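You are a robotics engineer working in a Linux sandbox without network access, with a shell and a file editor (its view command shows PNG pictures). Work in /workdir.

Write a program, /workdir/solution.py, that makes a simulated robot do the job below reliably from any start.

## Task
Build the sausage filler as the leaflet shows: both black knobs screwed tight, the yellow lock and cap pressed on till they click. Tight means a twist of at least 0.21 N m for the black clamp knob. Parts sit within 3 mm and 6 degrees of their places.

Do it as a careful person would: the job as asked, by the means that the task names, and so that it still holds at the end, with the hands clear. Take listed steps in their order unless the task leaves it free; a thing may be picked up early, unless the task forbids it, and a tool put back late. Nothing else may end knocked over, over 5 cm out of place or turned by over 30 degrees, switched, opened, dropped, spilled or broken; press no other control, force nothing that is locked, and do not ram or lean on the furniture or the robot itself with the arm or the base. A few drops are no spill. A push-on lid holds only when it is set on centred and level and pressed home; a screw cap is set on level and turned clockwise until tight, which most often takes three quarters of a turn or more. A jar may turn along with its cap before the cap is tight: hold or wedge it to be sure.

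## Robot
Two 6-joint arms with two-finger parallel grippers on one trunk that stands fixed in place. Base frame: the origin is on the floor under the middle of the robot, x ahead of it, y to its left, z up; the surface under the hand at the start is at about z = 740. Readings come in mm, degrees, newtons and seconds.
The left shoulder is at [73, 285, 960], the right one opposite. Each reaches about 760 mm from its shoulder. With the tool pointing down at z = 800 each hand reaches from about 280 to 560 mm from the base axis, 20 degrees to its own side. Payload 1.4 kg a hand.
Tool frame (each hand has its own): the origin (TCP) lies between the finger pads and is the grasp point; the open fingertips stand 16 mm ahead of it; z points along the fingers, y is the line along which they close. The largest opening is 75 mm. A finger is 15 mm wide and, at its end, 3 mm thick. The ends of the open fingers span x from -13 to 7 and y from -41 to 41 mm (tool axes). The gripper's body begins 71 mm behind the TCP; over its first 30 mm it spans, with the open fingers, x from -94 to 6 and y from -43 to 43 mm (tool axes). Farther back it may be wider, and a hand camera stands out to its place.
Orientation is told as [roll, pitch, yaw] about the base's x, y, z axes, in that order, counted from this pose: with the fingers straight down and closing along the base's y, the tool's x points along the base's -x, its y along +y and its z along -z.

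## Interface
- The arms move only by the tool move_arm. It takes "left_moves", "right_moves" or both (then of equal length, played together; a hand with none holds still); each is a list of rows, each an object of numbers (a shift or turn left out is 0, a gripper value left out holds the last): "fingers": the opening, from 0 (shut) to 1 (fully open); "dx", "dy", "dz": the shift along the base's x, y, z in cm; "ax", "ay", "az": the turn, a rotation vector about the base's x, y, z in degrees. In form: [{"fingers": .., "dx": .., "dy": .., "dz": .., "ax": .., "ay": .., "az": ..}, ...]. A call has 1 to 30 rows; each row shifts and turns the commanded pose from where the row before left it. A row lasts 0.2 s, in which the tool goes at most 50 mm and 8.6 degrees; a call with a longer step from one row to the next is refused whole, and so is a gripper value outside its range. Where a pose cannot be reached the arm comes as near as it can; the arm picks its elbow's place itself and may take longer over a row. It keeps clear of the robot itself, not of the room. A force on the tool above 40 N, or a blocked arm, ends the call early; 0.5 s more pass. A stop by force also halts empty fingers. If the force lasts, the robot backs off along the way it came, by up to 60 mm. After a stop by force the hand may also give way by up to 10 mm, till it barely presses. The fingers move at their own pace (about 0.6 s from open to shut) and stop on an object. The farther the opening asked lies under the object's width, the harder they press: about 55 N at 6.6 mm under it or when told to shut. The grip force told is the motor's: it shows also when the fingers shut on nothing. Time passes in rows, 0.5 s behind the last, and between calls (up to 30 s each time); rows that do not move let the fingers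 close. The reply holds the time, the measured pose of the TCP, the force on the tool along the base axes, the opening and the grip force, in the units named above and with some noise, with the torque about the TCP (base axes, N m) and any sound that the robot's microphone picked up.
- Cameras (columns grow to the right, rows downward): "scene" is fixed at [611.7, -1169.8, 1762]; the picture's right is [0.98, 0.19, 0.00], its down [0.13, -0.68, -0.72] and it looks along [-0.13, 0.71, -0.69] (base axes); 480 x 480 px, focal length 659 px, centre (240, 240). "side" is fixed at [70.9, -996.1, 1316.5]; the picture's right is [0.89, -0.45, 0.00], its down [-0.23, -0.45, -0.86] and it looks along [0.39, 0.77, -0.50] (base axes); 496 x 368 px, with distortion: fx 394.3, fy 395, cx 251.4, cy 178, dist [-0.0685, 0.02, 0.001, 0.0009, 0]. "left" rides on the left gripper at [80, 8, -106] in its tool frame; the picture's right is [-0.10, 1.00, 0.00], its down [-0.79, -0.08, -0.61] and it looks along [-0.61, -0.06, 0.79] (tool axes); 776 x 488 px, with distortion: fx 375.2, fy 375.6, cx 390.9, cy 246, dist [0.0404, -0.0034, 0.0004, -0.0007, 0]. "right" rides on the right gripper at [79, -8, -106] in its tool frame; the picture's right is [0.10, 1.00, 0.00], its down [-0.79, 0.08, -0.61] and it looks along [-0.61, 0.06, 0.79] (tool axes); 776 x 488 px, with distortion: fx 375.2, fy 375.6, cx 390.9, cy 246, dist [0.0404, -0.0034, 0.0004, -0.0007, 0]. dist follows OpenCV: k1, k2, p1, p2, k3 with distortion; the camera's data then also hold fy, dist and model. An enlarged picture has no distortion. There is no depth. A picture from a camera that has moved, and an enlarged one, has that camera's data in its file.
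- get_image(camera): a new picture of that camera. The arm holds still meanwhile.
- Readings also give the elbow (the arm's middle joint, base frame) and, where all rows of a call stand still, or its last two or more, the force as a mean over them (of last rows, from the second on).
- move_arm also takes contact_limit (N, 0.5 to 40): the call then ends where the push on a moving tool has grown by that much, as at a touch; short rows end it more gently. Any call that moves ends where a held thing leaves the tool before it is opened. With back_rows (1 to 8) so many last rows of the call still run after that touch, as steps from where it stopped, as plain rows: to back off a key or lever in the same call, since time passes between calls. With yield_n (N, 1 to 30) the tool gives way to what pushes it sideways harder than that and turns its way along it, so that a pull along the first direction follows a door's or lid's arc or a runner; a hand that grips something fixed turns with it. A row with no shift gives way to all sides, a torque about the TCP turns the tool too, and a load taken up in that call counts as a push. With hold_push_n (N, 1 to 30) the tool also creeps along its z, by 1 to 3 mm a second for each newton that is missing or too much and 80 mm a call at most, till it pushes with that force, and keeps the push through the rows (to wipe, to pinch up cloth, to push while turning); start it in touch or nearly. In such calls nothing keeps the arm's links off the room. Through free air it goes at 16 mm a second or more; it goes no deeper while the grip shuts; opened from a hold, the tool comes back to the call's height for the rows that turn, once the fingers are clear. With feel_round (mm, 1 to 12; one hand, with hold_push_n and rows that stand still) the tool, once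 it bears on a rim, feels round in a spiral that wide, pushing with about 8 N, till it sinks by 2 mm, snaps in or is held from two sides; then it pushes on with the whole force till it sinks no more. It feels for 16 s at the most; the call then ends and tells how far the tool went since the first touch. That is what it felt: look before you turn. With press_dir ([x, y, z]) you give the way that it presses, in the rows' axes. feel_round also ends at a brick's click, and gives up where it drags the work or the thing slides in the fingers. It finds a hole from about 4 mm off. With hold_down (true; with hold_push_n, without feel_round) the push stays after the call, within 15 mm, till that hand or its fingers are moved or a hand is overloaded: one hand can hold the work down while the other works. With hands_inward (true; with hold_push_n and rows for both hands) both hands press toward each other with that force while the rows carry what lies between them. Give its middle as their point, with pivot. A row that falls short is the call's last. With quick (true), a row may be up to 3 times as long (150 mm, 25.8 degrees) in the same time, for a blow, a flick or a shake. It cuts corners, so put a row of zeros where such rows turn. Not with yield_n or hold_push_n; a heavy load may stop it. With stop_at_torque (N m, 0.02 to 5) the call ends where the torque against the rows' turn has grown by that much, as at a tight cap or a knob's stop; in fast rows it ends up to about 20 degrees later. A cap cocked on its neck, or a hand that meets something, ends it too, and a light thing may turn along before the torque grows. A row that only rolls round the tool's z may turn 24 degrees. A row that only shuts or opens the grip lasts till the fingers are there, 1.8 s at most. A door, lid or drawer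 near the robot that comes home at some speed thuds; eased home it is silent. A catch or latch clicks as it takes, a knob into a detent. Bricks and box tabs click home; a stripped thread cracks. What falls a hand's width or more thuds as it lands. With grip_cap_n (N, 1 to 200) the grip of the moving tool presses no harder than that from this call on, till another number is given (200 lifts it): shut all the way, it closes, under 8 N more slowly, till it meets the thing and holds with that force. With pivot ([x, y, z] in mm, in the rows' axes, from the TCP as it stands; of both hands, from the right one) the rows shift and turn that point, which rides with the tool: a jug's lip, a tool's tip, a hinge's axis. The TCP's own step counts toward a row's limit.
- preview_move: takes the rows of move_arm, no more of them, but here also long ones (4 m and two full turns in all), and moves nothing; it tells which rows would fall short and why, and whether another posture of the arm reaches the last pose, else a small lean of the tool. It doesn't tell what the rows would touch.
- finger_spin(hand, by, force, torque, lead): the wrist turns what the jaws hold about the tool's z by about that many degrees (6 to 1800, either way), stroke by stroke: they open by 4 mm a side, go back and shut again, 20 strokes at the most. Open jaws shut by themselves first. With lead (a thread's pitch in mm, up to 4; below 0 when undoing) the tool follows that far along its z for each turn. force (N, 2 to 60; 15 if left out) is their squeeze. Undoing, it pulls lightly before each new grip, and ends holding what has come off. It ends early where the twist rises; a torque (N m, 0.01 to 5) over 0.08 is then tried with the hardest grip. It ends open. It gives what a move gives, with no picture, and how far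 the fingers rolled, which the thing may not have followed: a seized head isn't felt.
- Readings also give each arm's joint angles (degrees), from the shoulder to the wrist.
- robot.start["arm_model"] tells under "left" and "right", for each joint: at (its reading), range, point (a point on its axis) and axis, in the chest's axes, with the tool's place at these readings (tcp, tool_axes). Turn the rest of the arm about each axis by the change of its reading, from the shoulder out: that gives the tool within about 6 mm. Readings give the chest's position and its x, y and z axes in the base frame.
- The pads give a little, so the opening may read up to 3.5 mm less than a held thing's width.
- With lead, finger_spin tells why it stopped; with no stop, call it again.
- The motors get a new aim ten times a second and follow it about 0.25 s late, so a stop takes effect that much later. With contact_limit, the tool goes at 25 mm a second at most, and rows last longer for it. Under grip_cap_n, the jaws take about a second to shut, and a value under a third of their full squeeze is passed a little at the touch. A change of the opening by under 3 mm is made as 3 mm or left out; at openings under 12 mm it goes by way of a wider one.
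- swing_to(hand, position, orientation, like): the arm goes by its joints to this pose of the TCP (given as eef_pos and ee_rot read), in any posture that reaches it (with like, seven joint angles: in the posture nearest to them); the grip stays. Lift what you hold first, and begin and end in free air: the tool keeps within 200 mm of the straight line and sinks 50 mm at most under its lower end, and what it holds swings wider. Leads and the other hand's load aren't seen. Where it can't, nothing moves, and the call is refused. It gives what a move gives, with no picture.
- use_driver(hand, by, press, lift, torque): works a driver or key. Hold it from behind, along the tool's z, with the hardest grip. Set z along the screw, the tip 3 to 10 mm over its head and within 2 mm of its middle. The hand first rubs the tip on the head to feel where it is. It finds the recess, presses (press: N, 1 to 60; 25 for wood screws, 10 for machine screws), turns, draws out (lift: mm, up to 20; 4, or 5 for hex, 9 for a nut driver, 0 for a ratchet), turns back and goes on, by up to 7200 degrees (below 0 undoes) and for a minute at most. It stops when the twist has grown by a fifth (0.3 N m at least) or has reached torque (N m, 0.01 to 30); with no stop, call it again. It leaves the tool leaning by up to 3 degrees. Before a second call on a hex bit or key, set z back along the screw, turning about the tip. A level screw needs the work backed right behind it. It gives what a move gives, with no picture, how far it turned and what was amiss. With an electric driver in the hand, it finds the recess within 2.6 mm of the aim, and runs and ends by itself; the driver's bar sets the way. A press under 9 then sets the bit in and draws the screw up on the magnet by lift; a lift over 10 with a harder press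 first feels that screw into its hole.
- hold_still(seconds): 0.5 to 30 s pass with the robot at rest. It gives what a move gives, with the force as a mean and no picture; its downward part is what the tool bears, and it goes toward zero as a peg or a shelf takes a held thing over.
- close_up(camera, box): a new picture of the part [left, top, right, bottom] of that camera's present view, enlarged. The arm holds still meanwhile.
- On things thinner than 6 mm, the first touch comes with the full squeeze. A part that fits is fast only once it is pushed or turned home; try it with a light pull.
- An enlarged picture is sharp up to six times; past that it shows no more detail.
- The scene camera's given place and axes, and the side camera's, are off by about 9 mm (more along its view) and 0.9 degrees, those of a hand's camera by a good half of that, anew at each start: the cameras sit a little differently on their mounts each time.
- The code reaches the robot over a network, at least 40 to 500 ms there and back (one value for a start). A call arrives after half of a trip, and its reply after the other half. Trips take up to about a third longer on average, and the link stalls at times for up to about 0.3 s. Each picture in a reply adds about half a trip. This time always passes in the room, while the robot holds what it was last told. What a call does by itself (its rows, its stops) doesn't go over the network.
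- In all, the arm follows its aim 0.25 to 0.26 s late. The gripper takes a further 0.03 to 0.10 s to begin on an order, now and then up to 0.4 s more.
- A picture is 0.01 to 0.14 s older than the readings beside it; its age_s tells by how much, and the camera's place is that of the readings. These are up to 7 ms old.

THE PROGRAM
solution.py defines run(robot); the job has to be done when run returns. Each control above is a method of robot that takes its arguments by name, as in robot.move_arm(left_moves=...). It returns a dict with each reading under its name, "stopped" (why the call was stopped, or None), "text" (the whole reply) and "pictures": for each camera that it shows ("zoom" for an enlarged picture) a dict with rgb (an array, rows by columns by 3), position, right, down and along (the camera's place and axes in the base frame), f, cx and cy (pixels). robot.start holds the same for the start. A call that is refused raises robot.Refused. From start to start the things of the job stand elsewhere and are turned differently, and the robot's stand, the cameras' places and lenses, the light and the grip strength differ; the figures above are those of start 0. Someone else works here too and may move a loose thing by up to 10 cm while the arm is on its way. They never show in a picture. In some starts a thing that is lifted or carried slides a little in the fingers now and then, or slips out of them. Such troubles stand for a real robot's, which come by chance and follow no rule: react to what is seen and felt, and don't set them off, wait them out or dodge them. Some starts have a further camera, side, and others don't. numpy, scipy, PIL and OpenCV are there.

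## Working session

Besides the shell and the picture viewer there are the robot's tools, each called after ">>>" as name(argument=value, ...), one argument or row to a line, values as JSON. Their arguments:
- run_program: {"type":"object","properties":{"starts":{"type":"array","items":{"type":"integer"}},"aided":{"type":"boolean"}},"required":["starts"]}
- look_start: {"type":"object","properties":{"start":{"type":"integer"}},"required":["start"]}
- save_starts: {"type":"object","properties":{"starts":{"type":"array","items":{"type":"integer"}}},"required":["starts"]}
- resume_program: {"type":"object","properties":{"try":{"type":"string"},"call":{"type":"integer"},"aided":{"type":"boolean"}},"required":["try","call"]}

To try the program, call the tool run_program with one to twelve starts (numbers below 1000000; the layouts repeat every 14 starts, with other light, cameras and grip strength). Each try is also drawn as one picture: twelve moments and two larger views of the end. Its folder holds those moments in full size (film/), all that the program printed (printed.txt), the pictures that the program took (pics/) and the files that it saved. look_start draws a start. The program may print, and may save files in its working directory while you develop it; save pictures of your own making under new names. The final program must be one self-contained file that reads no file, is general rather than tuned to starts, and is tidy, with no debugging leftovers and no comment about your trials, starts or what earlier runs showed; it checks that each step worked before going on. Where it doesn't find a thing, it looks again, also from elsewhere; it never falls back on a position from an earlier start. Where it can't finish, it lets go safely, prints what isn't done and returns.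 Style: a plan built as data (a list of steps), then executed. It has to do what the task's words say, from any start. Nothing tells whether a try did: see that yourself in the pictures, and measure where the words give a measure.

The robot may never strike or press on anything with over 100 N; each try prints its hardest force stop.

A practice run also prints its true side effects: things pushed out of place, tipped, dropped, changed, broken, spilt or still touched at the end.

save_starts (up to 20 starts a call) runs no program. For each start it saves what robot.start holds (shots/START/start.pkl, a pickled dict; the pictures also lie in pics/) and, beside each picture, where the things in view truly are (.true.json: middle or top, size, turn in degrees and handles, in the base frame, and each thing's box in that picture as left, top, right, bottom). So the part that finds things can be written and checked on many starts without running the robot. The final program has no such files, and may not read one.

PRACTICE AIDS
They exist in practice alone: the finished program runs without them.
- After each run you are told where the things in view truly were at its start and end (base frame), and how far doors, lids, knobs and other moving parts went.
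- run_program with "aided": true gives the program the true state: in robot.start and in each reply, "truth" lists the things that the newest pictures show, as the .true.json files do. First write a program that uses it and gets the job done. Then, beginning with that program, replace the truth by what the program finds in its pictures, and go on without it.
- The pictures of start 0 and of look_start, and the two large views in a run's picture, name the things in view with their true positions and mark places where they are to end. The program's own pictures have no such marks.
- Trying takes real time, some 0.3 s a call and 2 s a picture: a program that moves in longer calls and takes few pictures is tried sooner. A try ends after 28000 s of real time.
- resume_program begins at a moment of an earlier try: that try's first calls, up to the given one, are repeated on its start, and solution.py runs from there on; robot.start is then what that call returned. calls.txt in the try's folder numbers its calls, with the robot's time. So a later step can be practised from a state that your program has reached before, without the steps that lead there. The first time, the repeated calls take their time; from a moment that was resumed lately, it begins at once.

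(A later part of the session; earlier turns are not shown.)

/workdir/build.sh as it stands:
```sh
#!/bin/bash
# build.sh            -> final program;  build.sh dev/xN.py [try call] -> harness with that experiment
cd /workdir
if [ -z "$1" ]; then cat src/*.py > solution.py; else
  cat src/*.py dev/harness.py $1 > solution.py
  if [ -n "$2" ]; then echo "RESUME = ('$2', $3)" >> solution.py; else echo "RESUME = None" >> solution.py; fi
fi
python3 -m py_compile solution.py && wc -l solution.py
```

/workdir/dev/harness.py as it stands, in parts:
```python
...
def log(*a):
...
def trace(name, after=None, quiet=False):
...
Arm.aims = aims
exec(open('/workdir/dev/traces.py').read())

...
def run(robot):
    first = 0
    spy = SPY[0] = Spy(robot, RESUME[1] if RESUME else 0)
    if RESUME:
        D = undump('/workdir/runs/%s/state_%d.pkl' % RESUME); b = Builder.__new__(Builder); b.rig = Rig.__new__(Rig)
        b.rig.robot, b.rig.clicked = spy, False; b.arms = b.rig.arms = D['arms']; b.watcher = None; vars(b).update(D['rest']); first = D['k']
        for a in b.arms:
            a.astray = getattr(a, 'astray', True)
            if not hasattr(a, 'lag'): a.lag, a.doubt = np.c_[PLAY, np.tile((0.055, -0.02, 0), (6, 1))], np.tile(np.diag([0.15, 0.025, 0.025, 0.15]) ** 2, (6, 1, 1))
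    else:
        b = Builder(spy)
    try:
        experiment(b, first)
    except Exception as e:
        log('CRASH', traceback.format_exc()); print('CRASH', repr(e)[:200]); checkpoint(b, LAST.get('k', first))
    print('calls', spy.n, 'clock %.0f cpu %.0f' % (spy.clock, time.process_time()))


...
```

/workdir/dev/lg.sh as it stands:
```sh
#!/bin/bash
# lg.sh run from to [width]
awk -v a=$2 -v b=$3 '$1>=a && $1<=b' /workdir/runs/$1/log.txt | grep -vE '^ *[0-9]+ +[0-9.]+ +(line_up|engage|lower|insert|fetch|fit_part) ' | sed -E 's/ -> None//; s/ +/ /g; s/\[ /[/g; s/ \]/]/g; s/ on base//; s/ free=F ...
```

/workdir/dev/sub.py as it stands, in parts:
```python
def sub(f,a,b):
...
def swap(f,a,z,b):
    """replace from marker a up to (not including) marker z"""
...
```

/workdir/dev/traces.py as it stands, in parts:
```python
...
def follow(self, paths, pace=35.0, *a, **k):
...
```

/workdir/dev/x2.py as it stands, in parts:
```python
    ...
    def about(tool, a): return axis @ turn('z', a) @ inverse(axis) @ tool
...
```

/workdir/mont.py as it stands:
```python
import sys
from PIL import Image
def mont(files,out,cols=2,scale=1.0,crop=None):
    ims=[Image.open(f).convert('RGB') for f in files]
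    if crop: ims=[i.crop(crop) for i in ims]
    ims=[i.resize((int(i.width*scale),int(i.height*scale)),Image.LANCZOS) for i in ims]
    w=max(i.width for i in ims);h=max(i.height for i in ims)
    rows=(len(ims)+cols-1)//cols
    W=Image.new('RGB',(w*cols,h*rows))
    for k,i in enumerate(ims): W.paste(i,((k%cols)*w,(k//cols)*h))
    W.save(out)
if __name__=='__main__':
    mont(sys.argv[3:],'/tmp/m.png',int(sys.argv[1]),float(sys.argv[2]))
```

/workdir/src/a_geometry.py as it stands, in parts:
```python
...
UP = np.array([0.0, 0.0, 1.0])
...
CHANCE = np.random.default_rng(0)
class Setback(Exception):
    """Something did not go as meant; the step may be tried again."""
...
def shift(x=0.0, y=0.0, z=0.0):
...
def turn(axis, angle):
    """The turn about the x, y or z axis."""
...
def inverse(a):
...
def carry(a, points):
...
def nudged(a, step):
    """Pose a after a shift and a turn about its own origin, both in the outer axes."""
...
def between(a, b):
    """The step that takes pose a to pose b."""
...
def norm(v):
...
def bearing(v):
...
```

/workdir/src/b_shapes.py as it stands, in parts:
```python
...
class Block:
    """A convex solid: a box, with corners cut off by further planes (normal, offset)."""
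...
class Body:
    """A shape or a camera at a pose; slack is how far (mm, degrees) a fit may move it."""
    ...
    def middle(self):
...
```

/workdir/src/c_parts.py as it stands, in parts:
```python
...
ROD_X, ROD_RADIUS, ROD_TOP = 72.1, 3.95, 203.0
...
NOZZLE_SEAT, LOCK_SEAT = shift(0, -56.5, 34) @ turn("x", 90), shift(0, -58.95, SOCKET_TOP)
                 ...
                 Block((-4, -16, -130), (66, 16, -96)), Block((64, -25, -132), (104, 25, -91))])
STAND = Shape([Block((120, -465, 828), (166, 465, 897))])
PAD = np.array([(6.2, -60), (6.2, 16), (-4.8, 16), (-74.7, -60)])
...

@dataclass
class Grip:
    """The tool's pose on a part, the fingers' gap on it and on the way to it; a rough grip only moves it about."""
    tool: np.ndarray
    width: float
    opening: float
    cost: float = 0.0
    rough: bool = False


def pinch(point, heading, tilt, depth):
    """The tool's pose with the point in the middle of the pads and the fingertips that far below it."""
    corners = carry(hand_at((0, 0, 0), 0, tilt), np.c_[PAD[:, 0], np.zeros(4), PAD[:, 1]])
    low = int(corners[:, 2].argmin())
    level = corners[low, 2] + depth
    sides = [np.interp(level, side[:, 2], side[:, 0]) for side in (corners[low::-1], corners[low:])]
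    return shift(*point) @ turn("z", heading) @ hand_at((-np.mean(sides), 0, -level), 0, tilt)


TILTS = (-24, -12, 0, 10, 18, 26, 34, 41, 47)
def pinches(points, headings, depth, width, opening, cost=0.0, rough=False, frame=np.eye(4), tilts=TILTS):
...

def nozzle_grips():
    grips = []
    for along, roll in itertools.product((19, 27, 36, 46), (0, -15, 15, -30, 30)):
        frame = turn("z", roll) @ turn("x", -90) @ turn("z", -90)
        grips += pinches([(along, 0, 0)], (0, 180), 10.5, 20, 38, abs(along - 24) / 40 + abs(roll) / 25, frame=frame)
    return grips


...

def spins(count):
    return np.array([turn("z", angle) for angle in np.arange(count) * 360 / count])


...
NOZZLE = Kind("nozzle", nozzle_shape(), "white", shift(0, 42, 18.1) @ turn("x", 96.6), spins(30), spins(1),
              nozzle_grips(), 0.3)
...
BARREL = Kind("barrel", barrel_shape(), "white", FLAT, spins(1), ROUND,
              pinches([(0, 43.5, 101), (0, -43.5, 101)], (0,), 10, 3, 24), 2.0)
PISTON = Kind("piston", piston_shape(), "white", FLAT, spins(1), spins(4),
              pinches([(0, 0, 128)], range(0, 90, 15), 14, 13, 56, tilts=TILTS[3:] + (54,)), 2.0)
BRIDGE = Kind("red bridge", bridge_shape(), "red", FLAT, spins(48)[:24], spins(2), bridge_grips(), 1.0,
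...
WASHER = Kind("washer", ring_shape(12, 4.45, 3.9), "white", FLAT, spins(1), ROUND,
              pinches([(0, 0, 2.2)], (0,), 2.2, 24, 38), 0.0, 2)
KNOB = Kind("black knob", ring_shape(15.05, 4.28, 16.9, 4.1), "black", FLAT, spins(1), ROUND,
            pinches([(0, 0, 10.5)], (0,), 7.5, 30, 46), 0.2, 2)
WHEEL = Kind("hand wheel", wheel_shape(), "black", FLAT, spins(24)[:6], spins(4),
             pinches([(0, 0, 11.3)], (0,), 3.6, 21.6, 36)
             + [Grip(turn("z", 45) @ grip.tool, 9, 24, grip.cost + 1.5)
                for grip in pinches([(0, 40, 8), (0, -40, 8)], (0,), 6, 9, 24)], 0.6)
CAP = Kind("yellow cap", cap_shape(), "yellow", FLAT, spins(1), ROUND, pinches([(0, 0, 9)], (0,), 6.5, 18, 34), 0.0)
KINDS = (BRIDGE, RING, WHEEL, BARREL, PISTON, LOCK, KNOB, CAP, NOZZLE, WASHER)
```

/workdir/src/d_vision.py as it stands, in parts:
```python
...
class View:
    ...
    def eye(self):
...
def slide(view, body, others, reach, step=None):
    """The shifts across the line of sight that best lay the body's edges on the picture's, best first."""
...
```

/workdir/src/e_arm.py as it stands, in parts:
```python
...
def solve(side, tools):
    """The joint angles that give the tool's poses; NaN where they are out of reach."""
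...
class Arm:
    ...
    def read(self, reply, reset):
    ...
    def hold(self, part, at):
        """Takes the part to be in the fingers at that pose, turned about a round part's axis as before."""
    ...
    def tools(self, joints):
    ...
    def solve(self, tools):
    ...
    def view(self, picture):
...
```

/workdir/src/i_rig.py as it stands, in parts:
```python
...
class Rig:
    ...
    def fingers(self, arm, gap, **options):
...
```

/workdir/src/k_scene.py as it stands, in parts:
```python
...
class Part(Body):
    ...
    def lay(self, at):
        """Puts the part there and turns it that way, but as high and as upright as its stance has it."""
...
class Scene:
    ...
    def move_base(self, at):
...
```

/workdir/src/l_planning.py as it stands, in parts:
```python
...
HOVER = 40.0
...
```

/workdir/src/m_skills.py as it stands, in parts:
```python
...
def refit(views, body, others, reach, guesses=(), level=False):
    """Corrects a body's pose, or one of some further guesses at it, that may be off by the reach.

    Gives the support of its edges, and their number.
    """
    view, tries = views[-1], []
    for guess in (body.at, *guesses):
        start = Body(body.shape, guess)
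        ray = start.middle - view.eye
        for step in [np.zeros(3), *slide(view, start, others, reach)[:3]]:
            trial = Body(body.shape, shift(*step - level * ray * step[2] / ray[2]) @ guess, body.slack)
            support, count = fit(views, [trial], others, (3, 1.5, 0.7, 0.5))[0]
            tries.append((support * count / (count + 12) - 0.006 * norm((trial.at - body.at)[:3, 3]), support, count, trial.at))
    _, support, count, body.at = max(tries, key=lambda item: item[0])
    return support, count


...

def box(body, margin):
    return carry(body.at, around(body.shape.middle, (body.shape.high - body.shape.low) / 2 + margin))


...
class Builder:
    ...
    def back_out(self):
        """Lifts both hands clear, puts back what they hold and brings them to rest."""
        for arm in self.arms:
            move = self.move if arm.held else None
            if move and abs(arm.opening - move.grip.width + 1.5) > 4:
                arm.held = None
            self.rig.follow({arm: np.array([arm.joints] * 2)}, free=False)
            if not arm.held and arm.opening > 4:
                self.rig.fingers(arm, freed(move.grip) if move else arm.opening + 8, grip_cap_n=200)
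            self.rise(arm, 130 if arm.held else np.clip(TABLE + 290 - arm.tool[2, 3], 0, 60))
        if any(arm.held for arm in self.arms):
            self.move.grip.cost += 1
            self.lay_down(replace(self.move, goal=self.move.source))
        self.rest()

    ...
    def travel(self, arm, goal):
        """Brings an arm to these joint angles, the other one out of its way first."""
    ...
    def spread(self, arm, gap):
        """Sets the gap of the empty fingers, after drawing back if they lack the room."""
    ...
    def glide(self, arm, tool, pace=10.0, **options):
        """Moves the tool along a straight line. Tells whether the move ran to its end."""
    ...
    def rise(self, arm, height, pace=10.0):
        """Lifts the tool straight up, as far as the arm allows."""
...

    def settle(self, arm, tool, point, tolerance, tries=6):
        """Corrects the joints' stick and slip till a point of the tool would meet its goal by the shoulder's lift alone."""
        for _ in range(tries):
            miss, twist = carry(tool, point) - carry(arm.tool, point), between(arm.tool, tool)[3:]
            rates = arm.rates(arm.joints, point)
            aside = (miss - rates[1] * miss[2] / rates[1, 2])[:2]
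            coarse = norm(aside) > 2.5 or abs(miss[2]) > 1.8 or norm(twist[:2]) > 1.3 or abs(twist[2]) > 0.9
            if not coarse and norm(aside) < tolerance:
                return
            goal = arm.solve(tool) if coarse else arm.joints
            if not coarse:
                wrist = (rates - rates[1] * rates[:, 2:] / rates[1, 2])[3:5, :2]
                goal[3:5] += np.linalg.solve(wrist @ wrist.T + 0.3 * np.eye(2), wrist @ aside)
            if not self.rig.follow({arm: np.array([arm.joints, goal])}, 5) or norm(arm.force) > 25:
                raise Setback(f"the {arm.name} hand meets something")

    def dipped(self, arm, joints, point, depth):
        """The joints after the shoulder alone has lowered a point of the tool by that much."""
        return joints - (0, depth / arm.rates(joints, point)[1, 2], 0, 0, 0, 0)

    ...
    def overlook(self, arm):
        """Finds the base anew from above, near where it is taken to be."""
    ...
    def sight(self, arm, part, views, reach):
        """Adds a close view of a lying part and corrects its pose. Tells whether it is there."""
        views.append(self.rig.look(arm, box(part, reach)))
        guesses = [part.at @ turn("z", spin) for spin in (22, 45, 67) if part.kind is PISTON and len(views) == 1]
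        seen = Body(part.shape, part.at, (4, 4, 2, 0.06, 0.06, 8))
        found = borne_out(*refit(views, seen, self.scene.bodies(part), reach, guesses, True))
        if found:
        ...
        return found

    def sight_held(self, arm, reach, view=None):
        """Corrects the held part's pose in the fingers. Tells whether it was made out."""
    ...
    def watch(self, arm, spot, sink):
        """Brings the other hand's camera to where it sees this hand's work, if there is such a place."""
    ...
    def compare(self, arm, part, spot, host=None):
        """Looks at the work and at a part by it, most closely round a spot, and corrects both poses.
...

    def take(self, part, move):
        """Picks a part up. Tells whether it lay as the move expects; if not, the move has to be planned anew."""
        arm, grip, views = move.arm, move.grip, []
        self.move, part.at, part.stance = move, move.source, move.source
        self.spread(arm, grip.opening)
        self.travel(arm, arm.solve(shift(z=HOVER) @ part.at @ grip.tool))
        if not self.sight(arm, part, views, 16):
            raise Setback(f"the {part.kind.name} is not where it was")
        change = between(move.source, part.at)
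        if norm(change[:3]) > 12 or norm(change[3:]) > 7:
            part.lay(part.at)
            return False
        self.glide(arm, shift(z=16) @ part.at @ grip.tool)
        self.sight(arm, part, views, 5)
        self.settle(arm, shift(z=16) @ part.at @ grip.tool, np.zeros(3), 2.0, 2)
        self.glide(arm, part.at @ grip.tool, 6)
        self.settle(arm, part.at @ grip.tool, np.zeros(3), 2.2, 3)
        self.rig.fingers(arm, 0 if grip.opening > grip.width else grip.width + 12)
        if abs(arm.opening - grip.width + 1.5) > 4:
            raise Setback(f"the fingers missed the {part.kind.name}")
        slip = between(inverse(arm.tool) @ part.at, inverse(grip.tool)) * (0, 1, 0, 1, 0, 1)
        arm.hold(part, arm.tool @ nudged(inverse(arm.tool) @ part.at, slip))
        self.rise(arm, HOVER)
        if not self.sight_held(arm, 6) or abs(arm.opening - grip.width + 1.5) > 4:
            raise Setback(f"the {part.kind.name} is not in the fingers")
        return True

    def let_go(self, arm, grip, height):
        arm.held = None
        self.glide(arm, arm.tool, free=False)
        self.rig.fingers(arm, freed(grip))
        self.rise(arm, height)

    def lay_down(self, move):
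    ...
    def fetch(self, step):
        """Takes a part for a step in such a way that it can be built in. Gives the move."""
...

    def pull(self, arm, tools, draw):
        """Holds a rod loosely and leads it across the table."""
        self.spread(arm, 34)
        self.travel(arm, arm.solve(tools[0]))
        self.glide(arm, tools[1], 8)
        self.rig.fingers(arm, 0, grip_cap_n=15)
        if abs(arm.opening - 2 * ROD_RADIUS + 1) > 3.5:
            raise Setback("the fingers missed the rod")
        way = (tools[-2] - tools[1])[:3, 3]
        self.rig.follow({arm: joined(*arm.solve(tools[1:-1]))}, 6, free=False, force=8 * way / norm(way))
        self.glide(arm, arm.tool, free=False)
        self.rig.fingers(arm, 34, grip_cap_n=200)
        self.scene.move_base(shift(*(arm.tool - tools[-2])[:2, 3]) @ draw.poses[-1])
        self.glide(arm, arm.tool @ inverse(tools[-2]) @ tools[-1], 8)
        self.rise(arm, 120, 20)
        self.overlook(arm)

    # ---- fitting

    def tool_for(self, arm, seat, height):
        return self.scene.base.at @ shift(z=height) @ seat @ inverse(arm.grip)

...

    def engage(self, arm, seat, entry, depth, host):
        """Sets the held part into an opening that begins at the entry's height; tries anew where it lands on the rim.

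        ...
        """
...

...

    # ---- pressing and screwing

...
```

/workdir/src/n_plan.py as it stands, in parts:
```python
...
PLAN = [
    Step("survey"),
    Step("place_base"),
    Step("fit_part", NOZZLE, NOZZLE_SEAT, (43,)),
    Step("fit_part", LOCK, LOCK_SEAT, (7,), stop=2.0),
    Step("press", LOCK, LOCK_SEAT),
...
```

View /tmp/m.png

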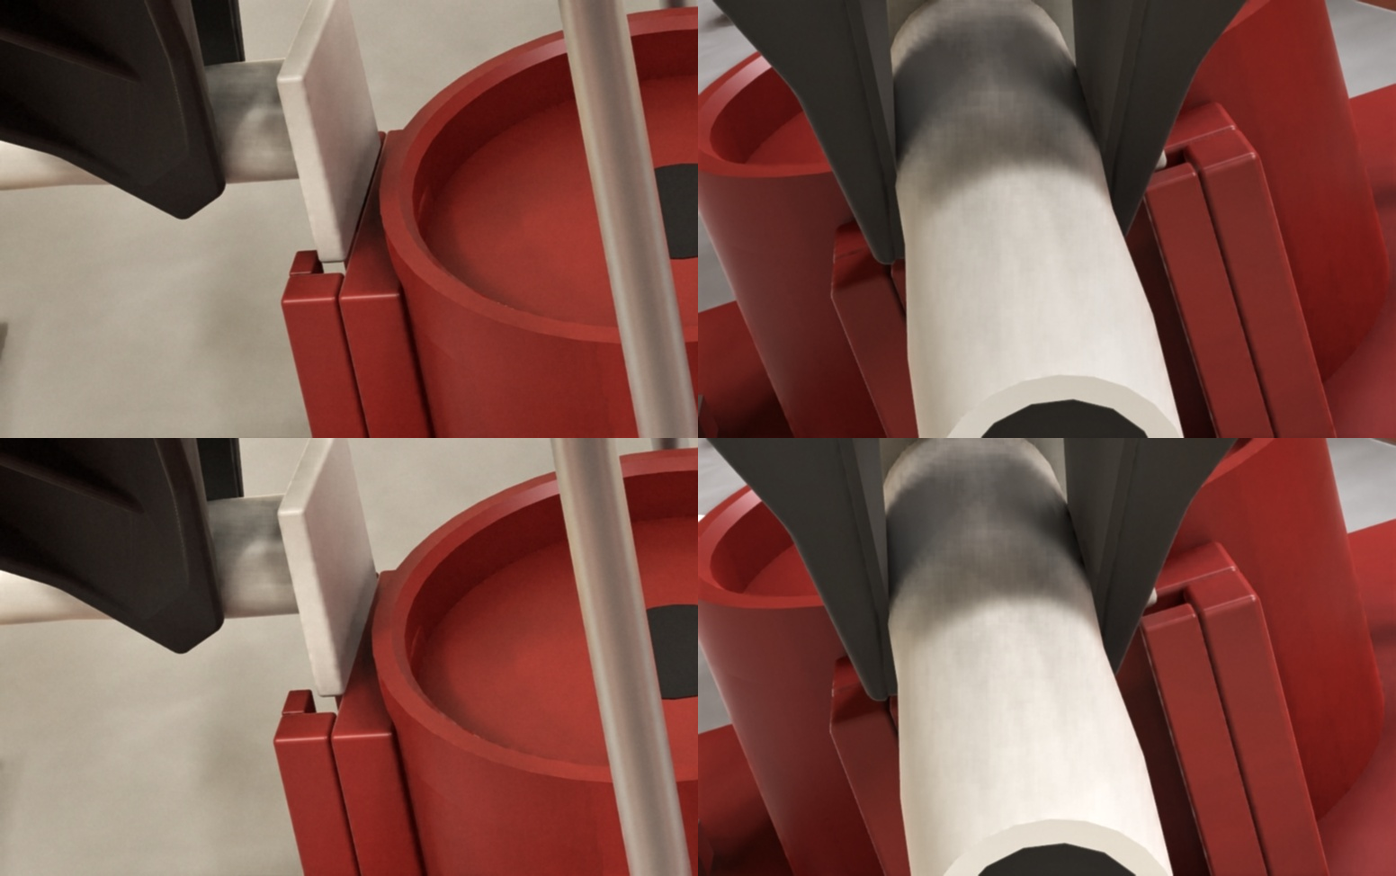

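```bash
cd /workdir && F='s/compare.*true/true/; s/base \[.*tilt/tilt/; s/ est \[.*tilt/ tilt/'; bash dev/lg.sh 031_start13 358 378 200 | grep -vE "let_go|CRASH" | sed -E "$F" | cut -c1-150 | head -22; echo; bash dev/lg.sh 031_start7 185 195 200 | sed -E "$F" | cut -c1-150 | head -14; echo;  bash dev/lg.sh 031_start11 96 125 200 | grep -v View | sed -E "$F" | cut -c1-150 | head -24; python3 mont.py 2 0.9 $(ls runs/031_start13/ov/*.jpg | tail -2) $(ls runs/031_start7/ov/*.jpg | tail -2)
```

```text
 358 789.2 true [0.2 -0.9 148] relerr [0.5 0.4 -0.9] tilt 0.2/0 yaw 87.1/-4
 358 789.2 #### checkpoint before step 8 cpu 123
 358 789.2 do fit_part red bridge
 358 789.2 park red bridge  [438 -77.5 913.1] 83
 358 789.2 take red bridge Move(right tilt 26->26 cost 4.6 rough)
 360 800.6 drive left [-40 -5.1 97.4 81.7 90.5 -25] -> True q [-40 -4 97 82 90 -25] F [5 2 3]
 361 805.4 drive right [-3.3 66.3 39.2 66.7 65.3 -72.3] -> True q [-4 68 36 69 65 -73] F [-10 2 -1]
 362 805.4 sight right red bridge  16 -> True sup 0.86/148 err [5.7 -3.4 -0.8] tilt 0.0/0 yaw 84.3/-95.0
 363 808.1 glide right [615.9 -299.3 788.5] -> True miss [0.5 -1.6 0.7 -0.4 -0.5 0.3] F [-14 1 0]
 364 808.1 sight right red bridge  5 -> True sup 0.70/308 err [5.4 -3.6 -0.5] tilt 0.0/0 yaw 84.4/-95.0
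 364 808.1 settle right [615.6 -299.5 788.8] [0 0 0] 2.00 2 miss [0.7 -1.1 1.3 -0.3 -0.6 0.4] F [-14 1 0]
 365 811.1 glide right [615.6 -299.5 772.8] 6 -> True miss [-0.9 -1.4 6.6 0 -0.4 -0.2] F [9 -2 -0]
 368 817.4 settle right [615.6 -299.5 772.8] [0 0 0] 2.20 3 miss [-1 1.6 -2.3 0.2 0.3 -0.1] F [7 0 -2]
 371 821.7 sight_held right 6 -> True sup 0.42/141 open 43.7 err [13.5 -5.7 3] tilt 1.3
 371 821.7 =take -> True opening 43.7
 371 821.7 lay_down Move(right tilt 26->26 cost 4.6 rough)
 373 831.2 drive right [-34.4 32.4 106.9 14.9 94.9 10] -> True q [-34 33 107 15 96 10] F [5 -3 -4]
 374 834.2 glide right [428.4 -548.3 755.6] 6 -> True miss [-1.7 0.4 -4.5 0.2 -0.2 0.1] F [0 1 1]
 375 835.8 glide right [430.1 -548.7 760.2] -> True miss [1.9 -0.9 2.9 -0 -0.2 0] F [-1 3 2]
 378 839.7 sight right red bridge  16 -> False sup 0.40/137 err [-6 -1 -0.2] tilt 0.0/0 yaw -31.5/133.0
 378 839.7 #### checkpoint before step 8 cpu 125

 186 427.3 let_go left  30 
 190 427.3 true [-0.3 -0.5 60] relerr [-0 -0.1 -0.6] tilt 2.8/3 yaw 104.9/67
 190 427.3 #### checkpoint before step 6 cpu 81
 190 427.3 do fit_part barrel
 190 427.3 take barrel Move(right tilt 47->47 cost 5.3)
 193 440.1 drive left [-40 -5.1 97.4 81.7 90.5 -25] -> True q [-40 -5 97 82 91 -25] F [4 2 3]
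 194 445.5 drive right [16.1 68.7 28.1 37.1 101.6 11.2] -> True q [17 68 28 35 102 11] F [-12 -4 -1]
 195 445.5 sight right barrel  16 -> False sup 0.06/103 err [6 4.5 0] tilt 0.0/0 yaw 0.0/-142.0
 195 445.5 CRASH Traceback (most recent call last):
 195 445.5 #### checkpoint before step 6 cpu 82

 96 285.7 glide right [318.6 -211.5 829] 4 -> True miss [1.1 0.3 -0.1 -0 -0 -0.1] F [0 -1 3]
 100 285.7 true [1.4 -102.9 82] relerr [-0.6 0.4 0.1] tilt 89.8/1 yaw -0.0/-1
 103 294.4 settle right [318.4 -211.5 826.4] [-38.4 1.1 13.8] 0.70 miss [0.4 -0.3 0.2 0.1 -0 0.1] F [0 -1 3]
 104 297.5 glide right [318.4 -211.5 816.9] 2 -> True miss [0.4 -0.4 -7 0.1 0 -0.2] F [-1 -0 9]
 105 302.4 rub right [318.4 -211.5 816.9] miss [3 0.8 -0.4 0.2 -0.6 -0.2] F [0 0 6]
 106 305.2 glide right [318.4 -211.5 827.9] 3 -> True miss [0.5 -1.5 -0.3 -0.3 0.1 -0] F [0 -1 -3]
 110 305.2 true [-0 -101.1 78] relerr [-5.6 2 0.4] tilt 97.7/16 yaw -1.1/-1
 113 316.4 settle right [316.2 -215 829.1] [-41 4.8 12] 0.70 miss [0 0.8 0.2 0.3 0 -0.3] F [-6 -0 0]
 114 319.8 glide right [316.2 -215 819.6] 2 -> True miss [-0.2 0.2 -1.8 -0 0.1 -0.1] F [-1 1 6]
 114 319.8 =engage -> [0 -56.5 34] offset [0 0.2 37.9 0.1 0.1 0.1]
 115 323.5 glide right [316.4 -215 783.6] 5 force=[0 0 0] -> True miss [1.1 0.2 -33.6 0.2 -0.3 0.2] F [-3 -0 30]
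 116 327.1 glide right [315.8 -215.1 783.6] 5 force=[-0 -0 -3] -> True miss [1.2 1 -32.7 0.3 -0.5 0] F [-5 -0 33]
 117 330.6 glide right [315.5 -215.6 783.6] 5 force=[-0 -0 -6] -> True miss [2.2 0.9 -32.1 0.4 -0.7 -0.3] F [-4 -0 38]
 118 333.6 ! move_arm {} stopped in row 11 (right hand): the force on the tool passed its limit at 42 N (the readings are from after the stop); the co
 118 333.6 glide right [314.8 -215.6 783.6] 5 force=[-0 -0 -9] -> False miss [-2 0.5 -36.4 0.1 0.1 -0.2] F [-1 -0 3]
 118 333.6 =lower offset [0.8 0.8 36.5 0.1 -0 0.2]
 119 335.3 glide right [316.7 -216.2 820] -> True miss [0.1 -0 -0.2 -0 0 -0] F [-1 1 3]
 121 339.2 let_go right  30 
 125 339.2 true [5.6 -93.8 40] relerr [-5.6 -7.8 -6] tilt 90.2/50 yaw 0.0/0
 125 339.2 #### checkpoint before step 3 cpu 69
 125 339.2 do fit_part yellow lock
 125 339.2 park yellow lock  [355.2 -218.4 800.7] 21
 125 339.2 CRASH Traceback (most recent call last):
 125 339.2 #### checkpoint before step 3 cpu 69
```

View /tmp/m.png

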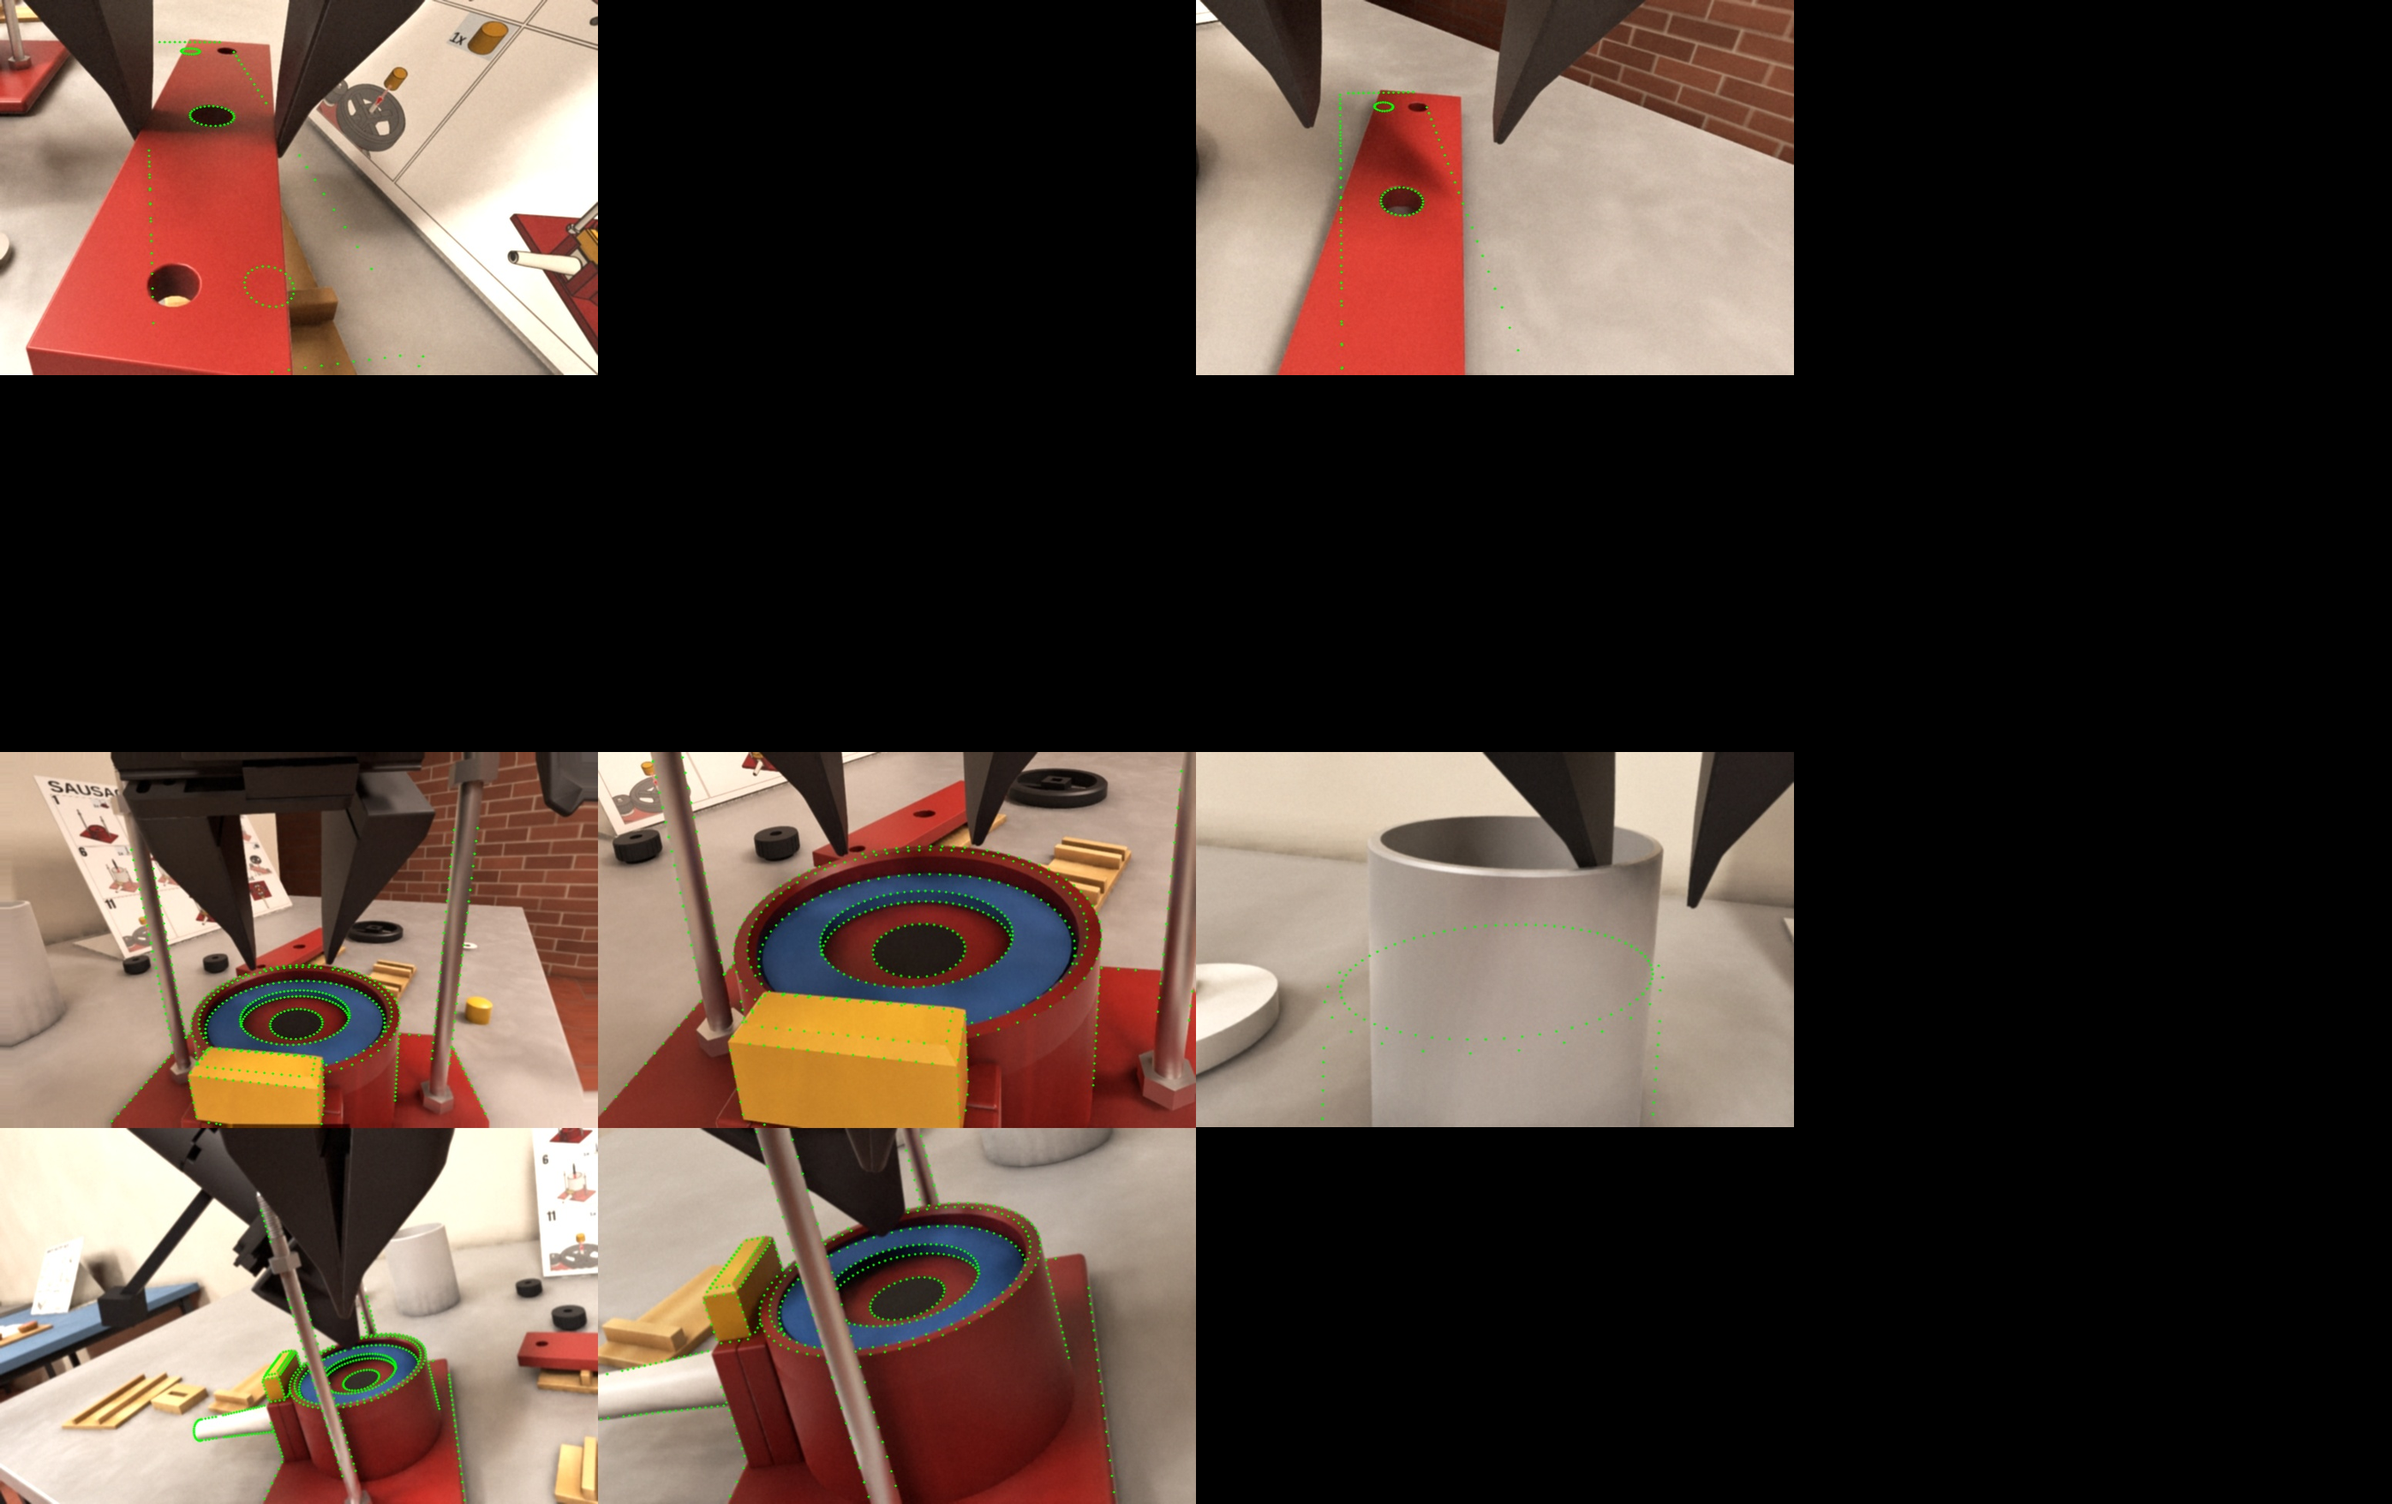

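```bash
cd /workdir && python3 - <<'E'
exec(open('dev/sub.py').read())
# ---- grips
swap('src/c_parts.py','@dataclass\nclass Grip:','def pinch(point','''@dataclass
class Grip:
    """The tool's pose on a part, and the fingers' gap on it and on the way to it.

    A rough grip only moves a part about. A grip that comes in askew turns the part square as the fingers shut.
    """
    tool: np.ndarray
    width: float
    opening: float
    cost: float = 0.0
    rough: bool = False
    skew: np.ndarray = None

    @property
    def approach(self):
        return self.tool if self.skew is None else self.skew @ self.tool


''')
swap('src/c_parts.py','def nozzle_grips','def spins','''def leaning(grips, angle):
    """Rough grips that lean to either side about the lower fingertip, for parts that lie close to something tall."""
    found = []
    for grip, side in itertools.product(grips, (1, -1)):
        tip = grip.tool @ shift(0, side * (grip.width / 2 + 4), 16)
        tool = tip @ turn("x", side * angle) @ inverse(tip) @ grip.tool
        depth = (inverse(grip.tool) @ tool)[2, 3]
        found.append(Grip(grip.tool @ shift(z=depth), grip.width, grip.width + 12, grip.cost + 3, True,
                          tool @ shift(z=-depth) @ inverse(grip.tool)))
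    return found


def upright_grips(height, depth, width, opening, lean):
    grips = pinches([(0, 0, height)], (0,), depth, width, opening)
    return grips + leaning(grips[1:3], lean)


def nozzle_grips():
    grips = []
    for along, roll in itertools.product((19, 27, 36, 46), (0, -15, 15, -30, 30)):
        frame = turn("z", roll) @ turn("x", -90) @ turn("z", -90)
        grips += pinches([(along, 0, 0)], (0, 180), 10.5, 20, 38, abs(along - 24) / 30 + abs(roll) / 25, frame=frame)
    return grips


def lock_grips():
    lying, tilts = turn("x", -90), (-31, -26, 28, 36, 42, 47)
    ends = pinches([(0, -13, 0)], (90, -90), 5.6, 40, 56, frame=lying, tilts=tilts)
    rough = (pinches([(0, -10, 0)], (90, -90), 5.6, 40, 56, 0.2, True, lying)
             + pinches([(0, -6.5, 0)], (0, 180), 5.6, 27, 44, 0.5, True, lying))
    return ends + rough + leaning([grip for k, grip in enumerate(rough) if k % len(TILTS) < 3], 9)


def bridge_grips():
    grips = pinches([(x, 0, 5) for x in (0, -15, 15)], (0,), 6.5, 44, 62)
    return grips + [replace(grip, opening=75, cost=grip.cost + abs(skew) / 12, skew=turn("z", skew))
                    for grip in grips[:len(TILTS)] for skew in (-34, -25, -14, 14, 25, 34)]


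''')
sub('src/c_parts.py','pinches([(0, 43.5, 101), (0, -43.5, 101)], (0,), 10, 3, 24), 2.0)','pinches([(0, 43.5, 101), (0, -43.5, 101)], (0,), 10, 3, 24, tilts=TILTS + (54, 61)), 2.0)')
sub('src/c_parts.py','tilts=TILTS[3:] + (54,))','tilts=TILTS[3:] + (54, 62, 70, 78))')
sub('src/c_parts.py','pinches([(0, 0, 2.2)], (0,), 2.2, 24, 38)','upright_grips(2.2, 2.2, 24, 38, 4.5)')
sub('src/c_parts.py','pinches([(0, 0, 10.5)], (0,), 7.5, 30, 46)','upright_grips(10.5, 7.5, 30, 46, 16)')
sub('src/c_parts.py','pinches([(0, 0, 9)], (0,), 6.5, 18, 34)','upright_grips(9, 6.5, 18, 34, 16)')
sub('src/c_parts.py','Block((120, -465, 828), (166, 465, 897))','Block((120, -465, 828), (163, 465, 897))')
sub('src/n_plan.py','NOZZLE_SEAT, (43,)','NOZZLE_SEAT, (44,)')

# ---- settle
swap('src/m_skills.py','    def settle(self','    def dipped','''    def settle(self, arm, tool, point, tolerance, tries=6, free=True):
        """Corrects the joints' stick and slip till a point of the tool would meet its goal by the shoulder's lift alone.

        The wrist, whose steps are the finest, stands in for the other joints where it can.
        """
        for _ in range(tries):
            rates, wanted = arm.rates(arm.joints, point), arm.solve(tool) - arm.joints
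            if not np.isfinite(wanted).all():
                raise Setback(f"the {arm.name} hand cannot reach there")
            for idle in ([0, 2, 5], [0, 2], [0], [2], []):
                moves = wanted.copy()
                moves[idle] = 0
                moves[[1, 3, 4]] += np.linalg.solve(rates[[1, 3, 4]].T, (wanted - moves) @ rates)
                twist = between(arm.tools(arm.joints + moves), tool)[3:]
                if norm(twist[:2]) < 1.2 and abs(twist[2]) < 0.8:
                    break
            moves[1] *= abs(moves[1] * rates[1, 2]) > 1.8
            if not moves[[0, 1, 2, 5]].any() and norm(moves @ rates) < tolerance:
                return
            if not self.rig.follow({arm: arm.joints + [0 * moves, moves]}, 5, free=free) or norm(arm.force) > 25:
                raise Setback(f"the {arm.name} hand meets something")

''')
# ---- refit
sub('src/m_skills.py','''        ray = start.middle - view.eye
        for step in [np.zeros(3), *slide(view, start, others, reach)[:3]]:
            trial = Body(body.shape, shift(*step - level * ray * step[2] / ray[2]) @ guess, body.slack)
''','''        ray = (start.middle - view.eye) / norm(start.middle - view.eye)
        for step in [np.zeros(3), *slide(view, start, others, reach)[:3]]:
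            step = step - level * ray * step[2] * ray[2] / max(ray[2] ** 2, 0.3)
            trial = Body(body.shape, shift(*step) @ guess, body.slack)
''')
sub('src/m_skills.py','''        guesses = [part.at @ turn("z", spin) for spin in (22, 45, 67) if part.kind is PISTON and len(views) == 1]
''','''        ray, guesses = (part.middle - views[-1].eye) / norm(part.middle - views[-1].eye), []
        if len(views) == 1:
            guesses += [part.at @ turn("z", spin) for spin in (22, 45, 67) if part.kind is PISTON]
            guesses += [shift(*away * ray[:2]) @ part.at for away in (-14, -7, 7, 14) if ray[2] > -0.6]
''')
# ---- take
swap('src/m_skills.py','    def take(self','    def let_go','''    def take(self, part, move):
        """Picks a part up. Tells whether it lay as the move expects; if not, the move has to be planned anew."""
        arm, grip, views = move.arm, move.grip, []
        self.move, part.at, part.stance = move, move.source, move.source
        self.spread(arm, grip.opening)
        self.travel(arm, arm.solve(shift(z=HOVER) @ part.at @ grip.approach))
        if not self.sight(arm, part, views, 16):
            raise Setback(f"the {part.kind.name} is not where it was")
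        change = between(move.source, part.at)
        if norm(change[:3]) > 12 or norm(change[3:]) > 7:
            part.lay(part.at)
            return False
        self.glide(arm, shift(z=16) @ part.at @ grip.approach)
        self.sight(arm, part, views, 5)
        self.grasp(arm, part, grip, HOVER)
        return True

    def grasp(self, arm, part, grip, height):
        """Comes down on a part from just above it, shuts the fingers and lifts it by that height."""
        tool = part.at @ grip.approach
        self.settle(arm, shift(z=16) @ tool, np.zeros(3), 2.0, 2)
        self.glide(arm, tool, 6)
        self.settle(arm, tool, np.zeros(3), 2.2, 3)
        self.rig.fingers(arm, 0 if grip.opening > grip.width else grip.width + 12)
        if not grips_well(arm, grip):
            raise Setback(f"the fingers missed the {part.kind.name}")
        held = inverse(arm.tool) @ tool @ inverse(grip.tool)
        arm.hold(part, arm.tool @ nudged(held, between(held, inverse(grip.tool)) * (0, 1, 0, 1, 0, 1)))
        self.rise(arm, height)
        if not self.sight_held(arm, 6) or not grips_well(arm, grip):
            raise Setback(f"the {part.kind.name} is not in the fingers")

''')
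sub('src/m_skills.py','def box(body','''def grips_well(arm, grip):
    return abs(arm.opening - grip.width + 1.5) < 4


def box(body''')
sub('src/m_skills.py','if move and abs(arm.opening - move.grip.width + 1.5) > 4:','if move and not grips_well(arm, move.grip):')
# ---- pull
swap('src/m_skills.py','    def pull(self','    # ---- fitting','''    def pull(self, arm, tools, draw):
        """Holds a rod and leads it across the table, with more force where the hand stays behind."""
        self.spread(arm, 34)
        self.travel(arm, arm.solve(tools[0]))
        self.glide(arm, tools[1], 8)
        self.rig.fingers(arm, 0)
        if abs(arm.opening - 2 * ROD_RADIUS + 1) > 3.5:
            raise Setback("the fingers missed the rod")
        way, force = (tools[-2] - tools[1])[:3, 3] / norm((tools[-2] - tools[1])[:3, 3]), 8.0
        for tool in (*tools[2:-1], *[tools[-2]] * 4):
            if (tools[-2] - arm.tool)[:3, 3] @ way < 4 or not self.glide(arm, tool, 7, free=False, force=force * way):
                break
            force = np.clip(force + 0.25 * (tool - arm.tool)[:3, 3] @ way, 0, 20)
        self.glide(arm, arm.tool, free=False)
        self.rig.fingers(arm, 34)
        self.scene.move_base(shift(*(arm.tool - tools[-2])[:2, 3]) @ draw.poses[-1])
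        self.glide(arm, arm.tool @ inverse(tools[-2]) @ tools[-1], 8)
        self.rise(arm, 120, 20)
        self.overlook(arm)

''')
sub('src/m_skills.py',', grip_cap_n=200)',')')
# ---- engage
swap('src/m_skills.py','    def engage(self','    # ---- pressing and screwing','''    def hover(self, arm, seat, entry, tolerance, free):
        """Holds a part just over an opening, such that the shoulder alone would lower it in."""
        mouth, point = arm.solve(self.tool_for(arm, seat, entry - 0.5)), arm.grip[:3, 3]
        self.settle(arm, arm.tools(self.dipped(arm, mouth, point, -4)), point, tolerance, 5 if free else 2, free)

    def dip(self, arm, seat, height):
        """Brings the held part to that height by the shoulder alone; the other joints stay stuck where they are."""
        goal = self.dipped(arm, arm.joints, arm.grip[:3, 3], self.offset(arm.held, seat)[2] - height)
        self.rig.follow({arm: np.array([arm.joints, goal])}, 2, free=False)

    def sidle(self, arm, seat, entry, side):
        """Sets a corner of the nozzle's flange between the slot's lips, and slides it along the back wall till it drops in."""
        for x, y, z, roll, push in ((6, -2.8, 6, 8, None), (6, -2.8, -3, 8, (0, 0, -0.5)), (6, 1, -3, 8, (0, 2, -1)),
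                                    (-4, 1, -5, 8, (-2, 1.5, -1)), (0, 0, -10, 0, (0, 0, -0.5))):
            tool = self.tool_for(arm, shift(side * x, y) @ seat @ turn("z", side * roll), entry + z)
            if push:
                self.glide(arm, tool, 2, free=False, force=self.scene.base.at[:3, :3] @ np.multiply(push, (side, 1, 1)))
            else:
                self.glide(arm, tool, 4)
                self.settle(arm, tool, arm.grip[:3, 3], 1.0)

    def engage(self, arm, seat, entry, depth, host, free):
        """Sets the held part into an opening that begins at the entry's height; tries anew where it lands on the rim.

        Gives the seat, moved to where the host has the opening.
        """
        part, spot, aim = arm.held, seat[:3, 3] + entry * UP, seat
        for attempt in range(14):
            self.hover(arm, aim, entry, 2.0, free)
            if not self.compare(arm, part, spot, host) and not self.compare(arm, part, spot):
                raise Setback(f"the {part.kind.name} cannot be made out over the base")
            change = host.seat @ inverse(host.place) if host else np.eye(4)
            aim = nudged(seat, (*(carry(change, spot) - spot)[:2], 0, 0, 0, bearing(change[:, 0]) * (part.kind is WHEEL)))
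            if part.kind is NOZZLE:
                self.sidle(arm, aim, entry, (-1) ** attempt)
            else:
                self.hover(arm, shift(*CHANCE.normal(0, min(0.12 * attempt, 0.7), 2)) @ aim, entry, 0.6, free)
                self.dip(arm, aim, depth)
                if depth + 1.5 < self.offset(part, aim)[2] < entry - 1.5:
                    self.dip(arm, aim, depth)
            offset = self.offset(part, aim)
            if offset[2] < max(entry - 3.5, depth + 1.5) and norm(offset[:2]) < 4:
                return aim
            self.dip(arm, aim, entry + 5)
        raise Setback(f"the {part.kind.name} does not go in")

    def lower(self, arm, seat, height):
        """Slides the engaged part down to that height, a short way at a time. Tells whether it got near."""
        push, offset = 0, self.offset(arm.held, seat)
        while offset[2] > height + 2 and push < 10:
            aside, before = self.scene.base.at[:3, :2] @ offset[:2], offset[2]
            self.glide(arm, shift(*aside / 2) @ self.tool_for(arm, seat, max(height, before - 14)), 5,
                       free=False, force=-push * UP)
            offset = self.offset(arm.held, seat)
            push += 3 * (offset[2] > before - 4)
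        return offset[2] < height + 6

    def insert(self, arm, step, seat):
        """Lowers the held part from over its seat onto it. Tells whether it got there."""
        self.compare(arm, arm.held, seat[:3, 3] + step.entries[0] * UP)
        self.glide(arm, self.tool_for(arm, seat, step.entries[0] + 4), 4)
        for entry, after, host in zip(step.entries, (*step.entries[1:], None), (*step.hosts, None, None)):
            floor = after + 3 if after else step.stop
            host = next((part for part in self.scene.built if part.kind is host), None)
            aim = self.engage(arm, seat, entry, max(entry - 6, floor), host, entry == step.entries[0])
            if not self.lower(arm, aim, floor):
                return False
        return True

    def sits_well(self, part, step, seat):
        """Whether a part lies on its seat, or as far over it as a later push or turn will take it."""
        offset = self.offset(part, seat)
        return norm(offset[:2]) < 2.8 and -3 < offset[2] < step.stop + 3 and norm(offset[3:5]) < 5.5

    def fit_part(self, step):
        """Fetches a part and sets it on its seat; takes it out again as long as it does not sit well."""
        move, self.rig.clicked = self.fetch(step), False
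        arm, part, top = move.arm, move.arm.held, step.entries[0] + 14
        seat = shift(z=-step.release) @ inverse(self.scene.base.at) @ move.goal
        self.travel(arm, arm.solve(self.tool_for(arm, seat, top)))
        self.sight_held(arm, 8)
        self.watch(arm, seat[:3, 3] + step.entries[0] * UP, top)
        for _ in range(3):
            if not self.insert(arm, step, seat):
                self.rise(arm, top - self.offset(part, seat)[2], 6)
                continue
            self.let_go(arm, move.grip, 30)
            if not self.inspect(arm, part, [part.at, self.scene.base.at @ seat]):
                raise Setback(f"the {part.kind.name} is not to be seen on its seat")
            if self.sits_well(part, step, seat):
                part.place, part.seat = seat, inverse(self.scene.base.at) @ part.at
                return
            self.grasp(arm, part, replace(move.grip, skew=None), top - self.offset(part, seat)[2])
        raise Setback(f"the {part.kind.name} does not sit well")

    def inspect(self, arm, part, guesses):
        """Finds a part that was let go at the work, at one of these poses. Tells whether it was made out."""
        for part.at in guesses[::-1]:
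            spot = carry(inverse(self.scene.base.at) @ part.at, part.shape.middle)
            if self.compare(arm, part, spot + part.shape.middle[2] * (part.kind is not NOZZLE) * UP):
                return True
        return False

''')
sub('dev/harness.py',"log('CRASH', traceback.format_exc())","log('CRASH', traceback.format_exc()[-900:])")
t=open('dev/traces.py').read()+"trace('sidle', lambda s, arm, seat, *a: 'offset %s' % s.offset(arm.held, seat))\ntrace('sits_well', lambda s, part, step, seat: 'offset %s' % s.offset(part, seat), True)\n"
open('dev/traces.py','w').write(t)
E
cat > dev/x7.py <<'E'
def experiment(b, first):
    step = PLAN[first]; arm = b.move.arm; part = arm.held
    seat = NOZZLE_SEAT; entry = 44
    for k in range(6):
        b.glide(arm, b.tool_for(arm, seat, entry + 4), 4)
        b.hover(arm, seat, entry, 2.0, True); b.compare(arm, part, seat[:3, 3] + entry * UP)
        b.sidle(arm, seat, entry, (-1) ** k); b.compare(arm, part, seat[:3, 3] + entry * UP)
        b.rise(arm, entry + 10 - b.offset(part, seat)[2], 5)
E
./build.sh dev/x7.py 033_start10 183
```

```text
2775 solution.py
```

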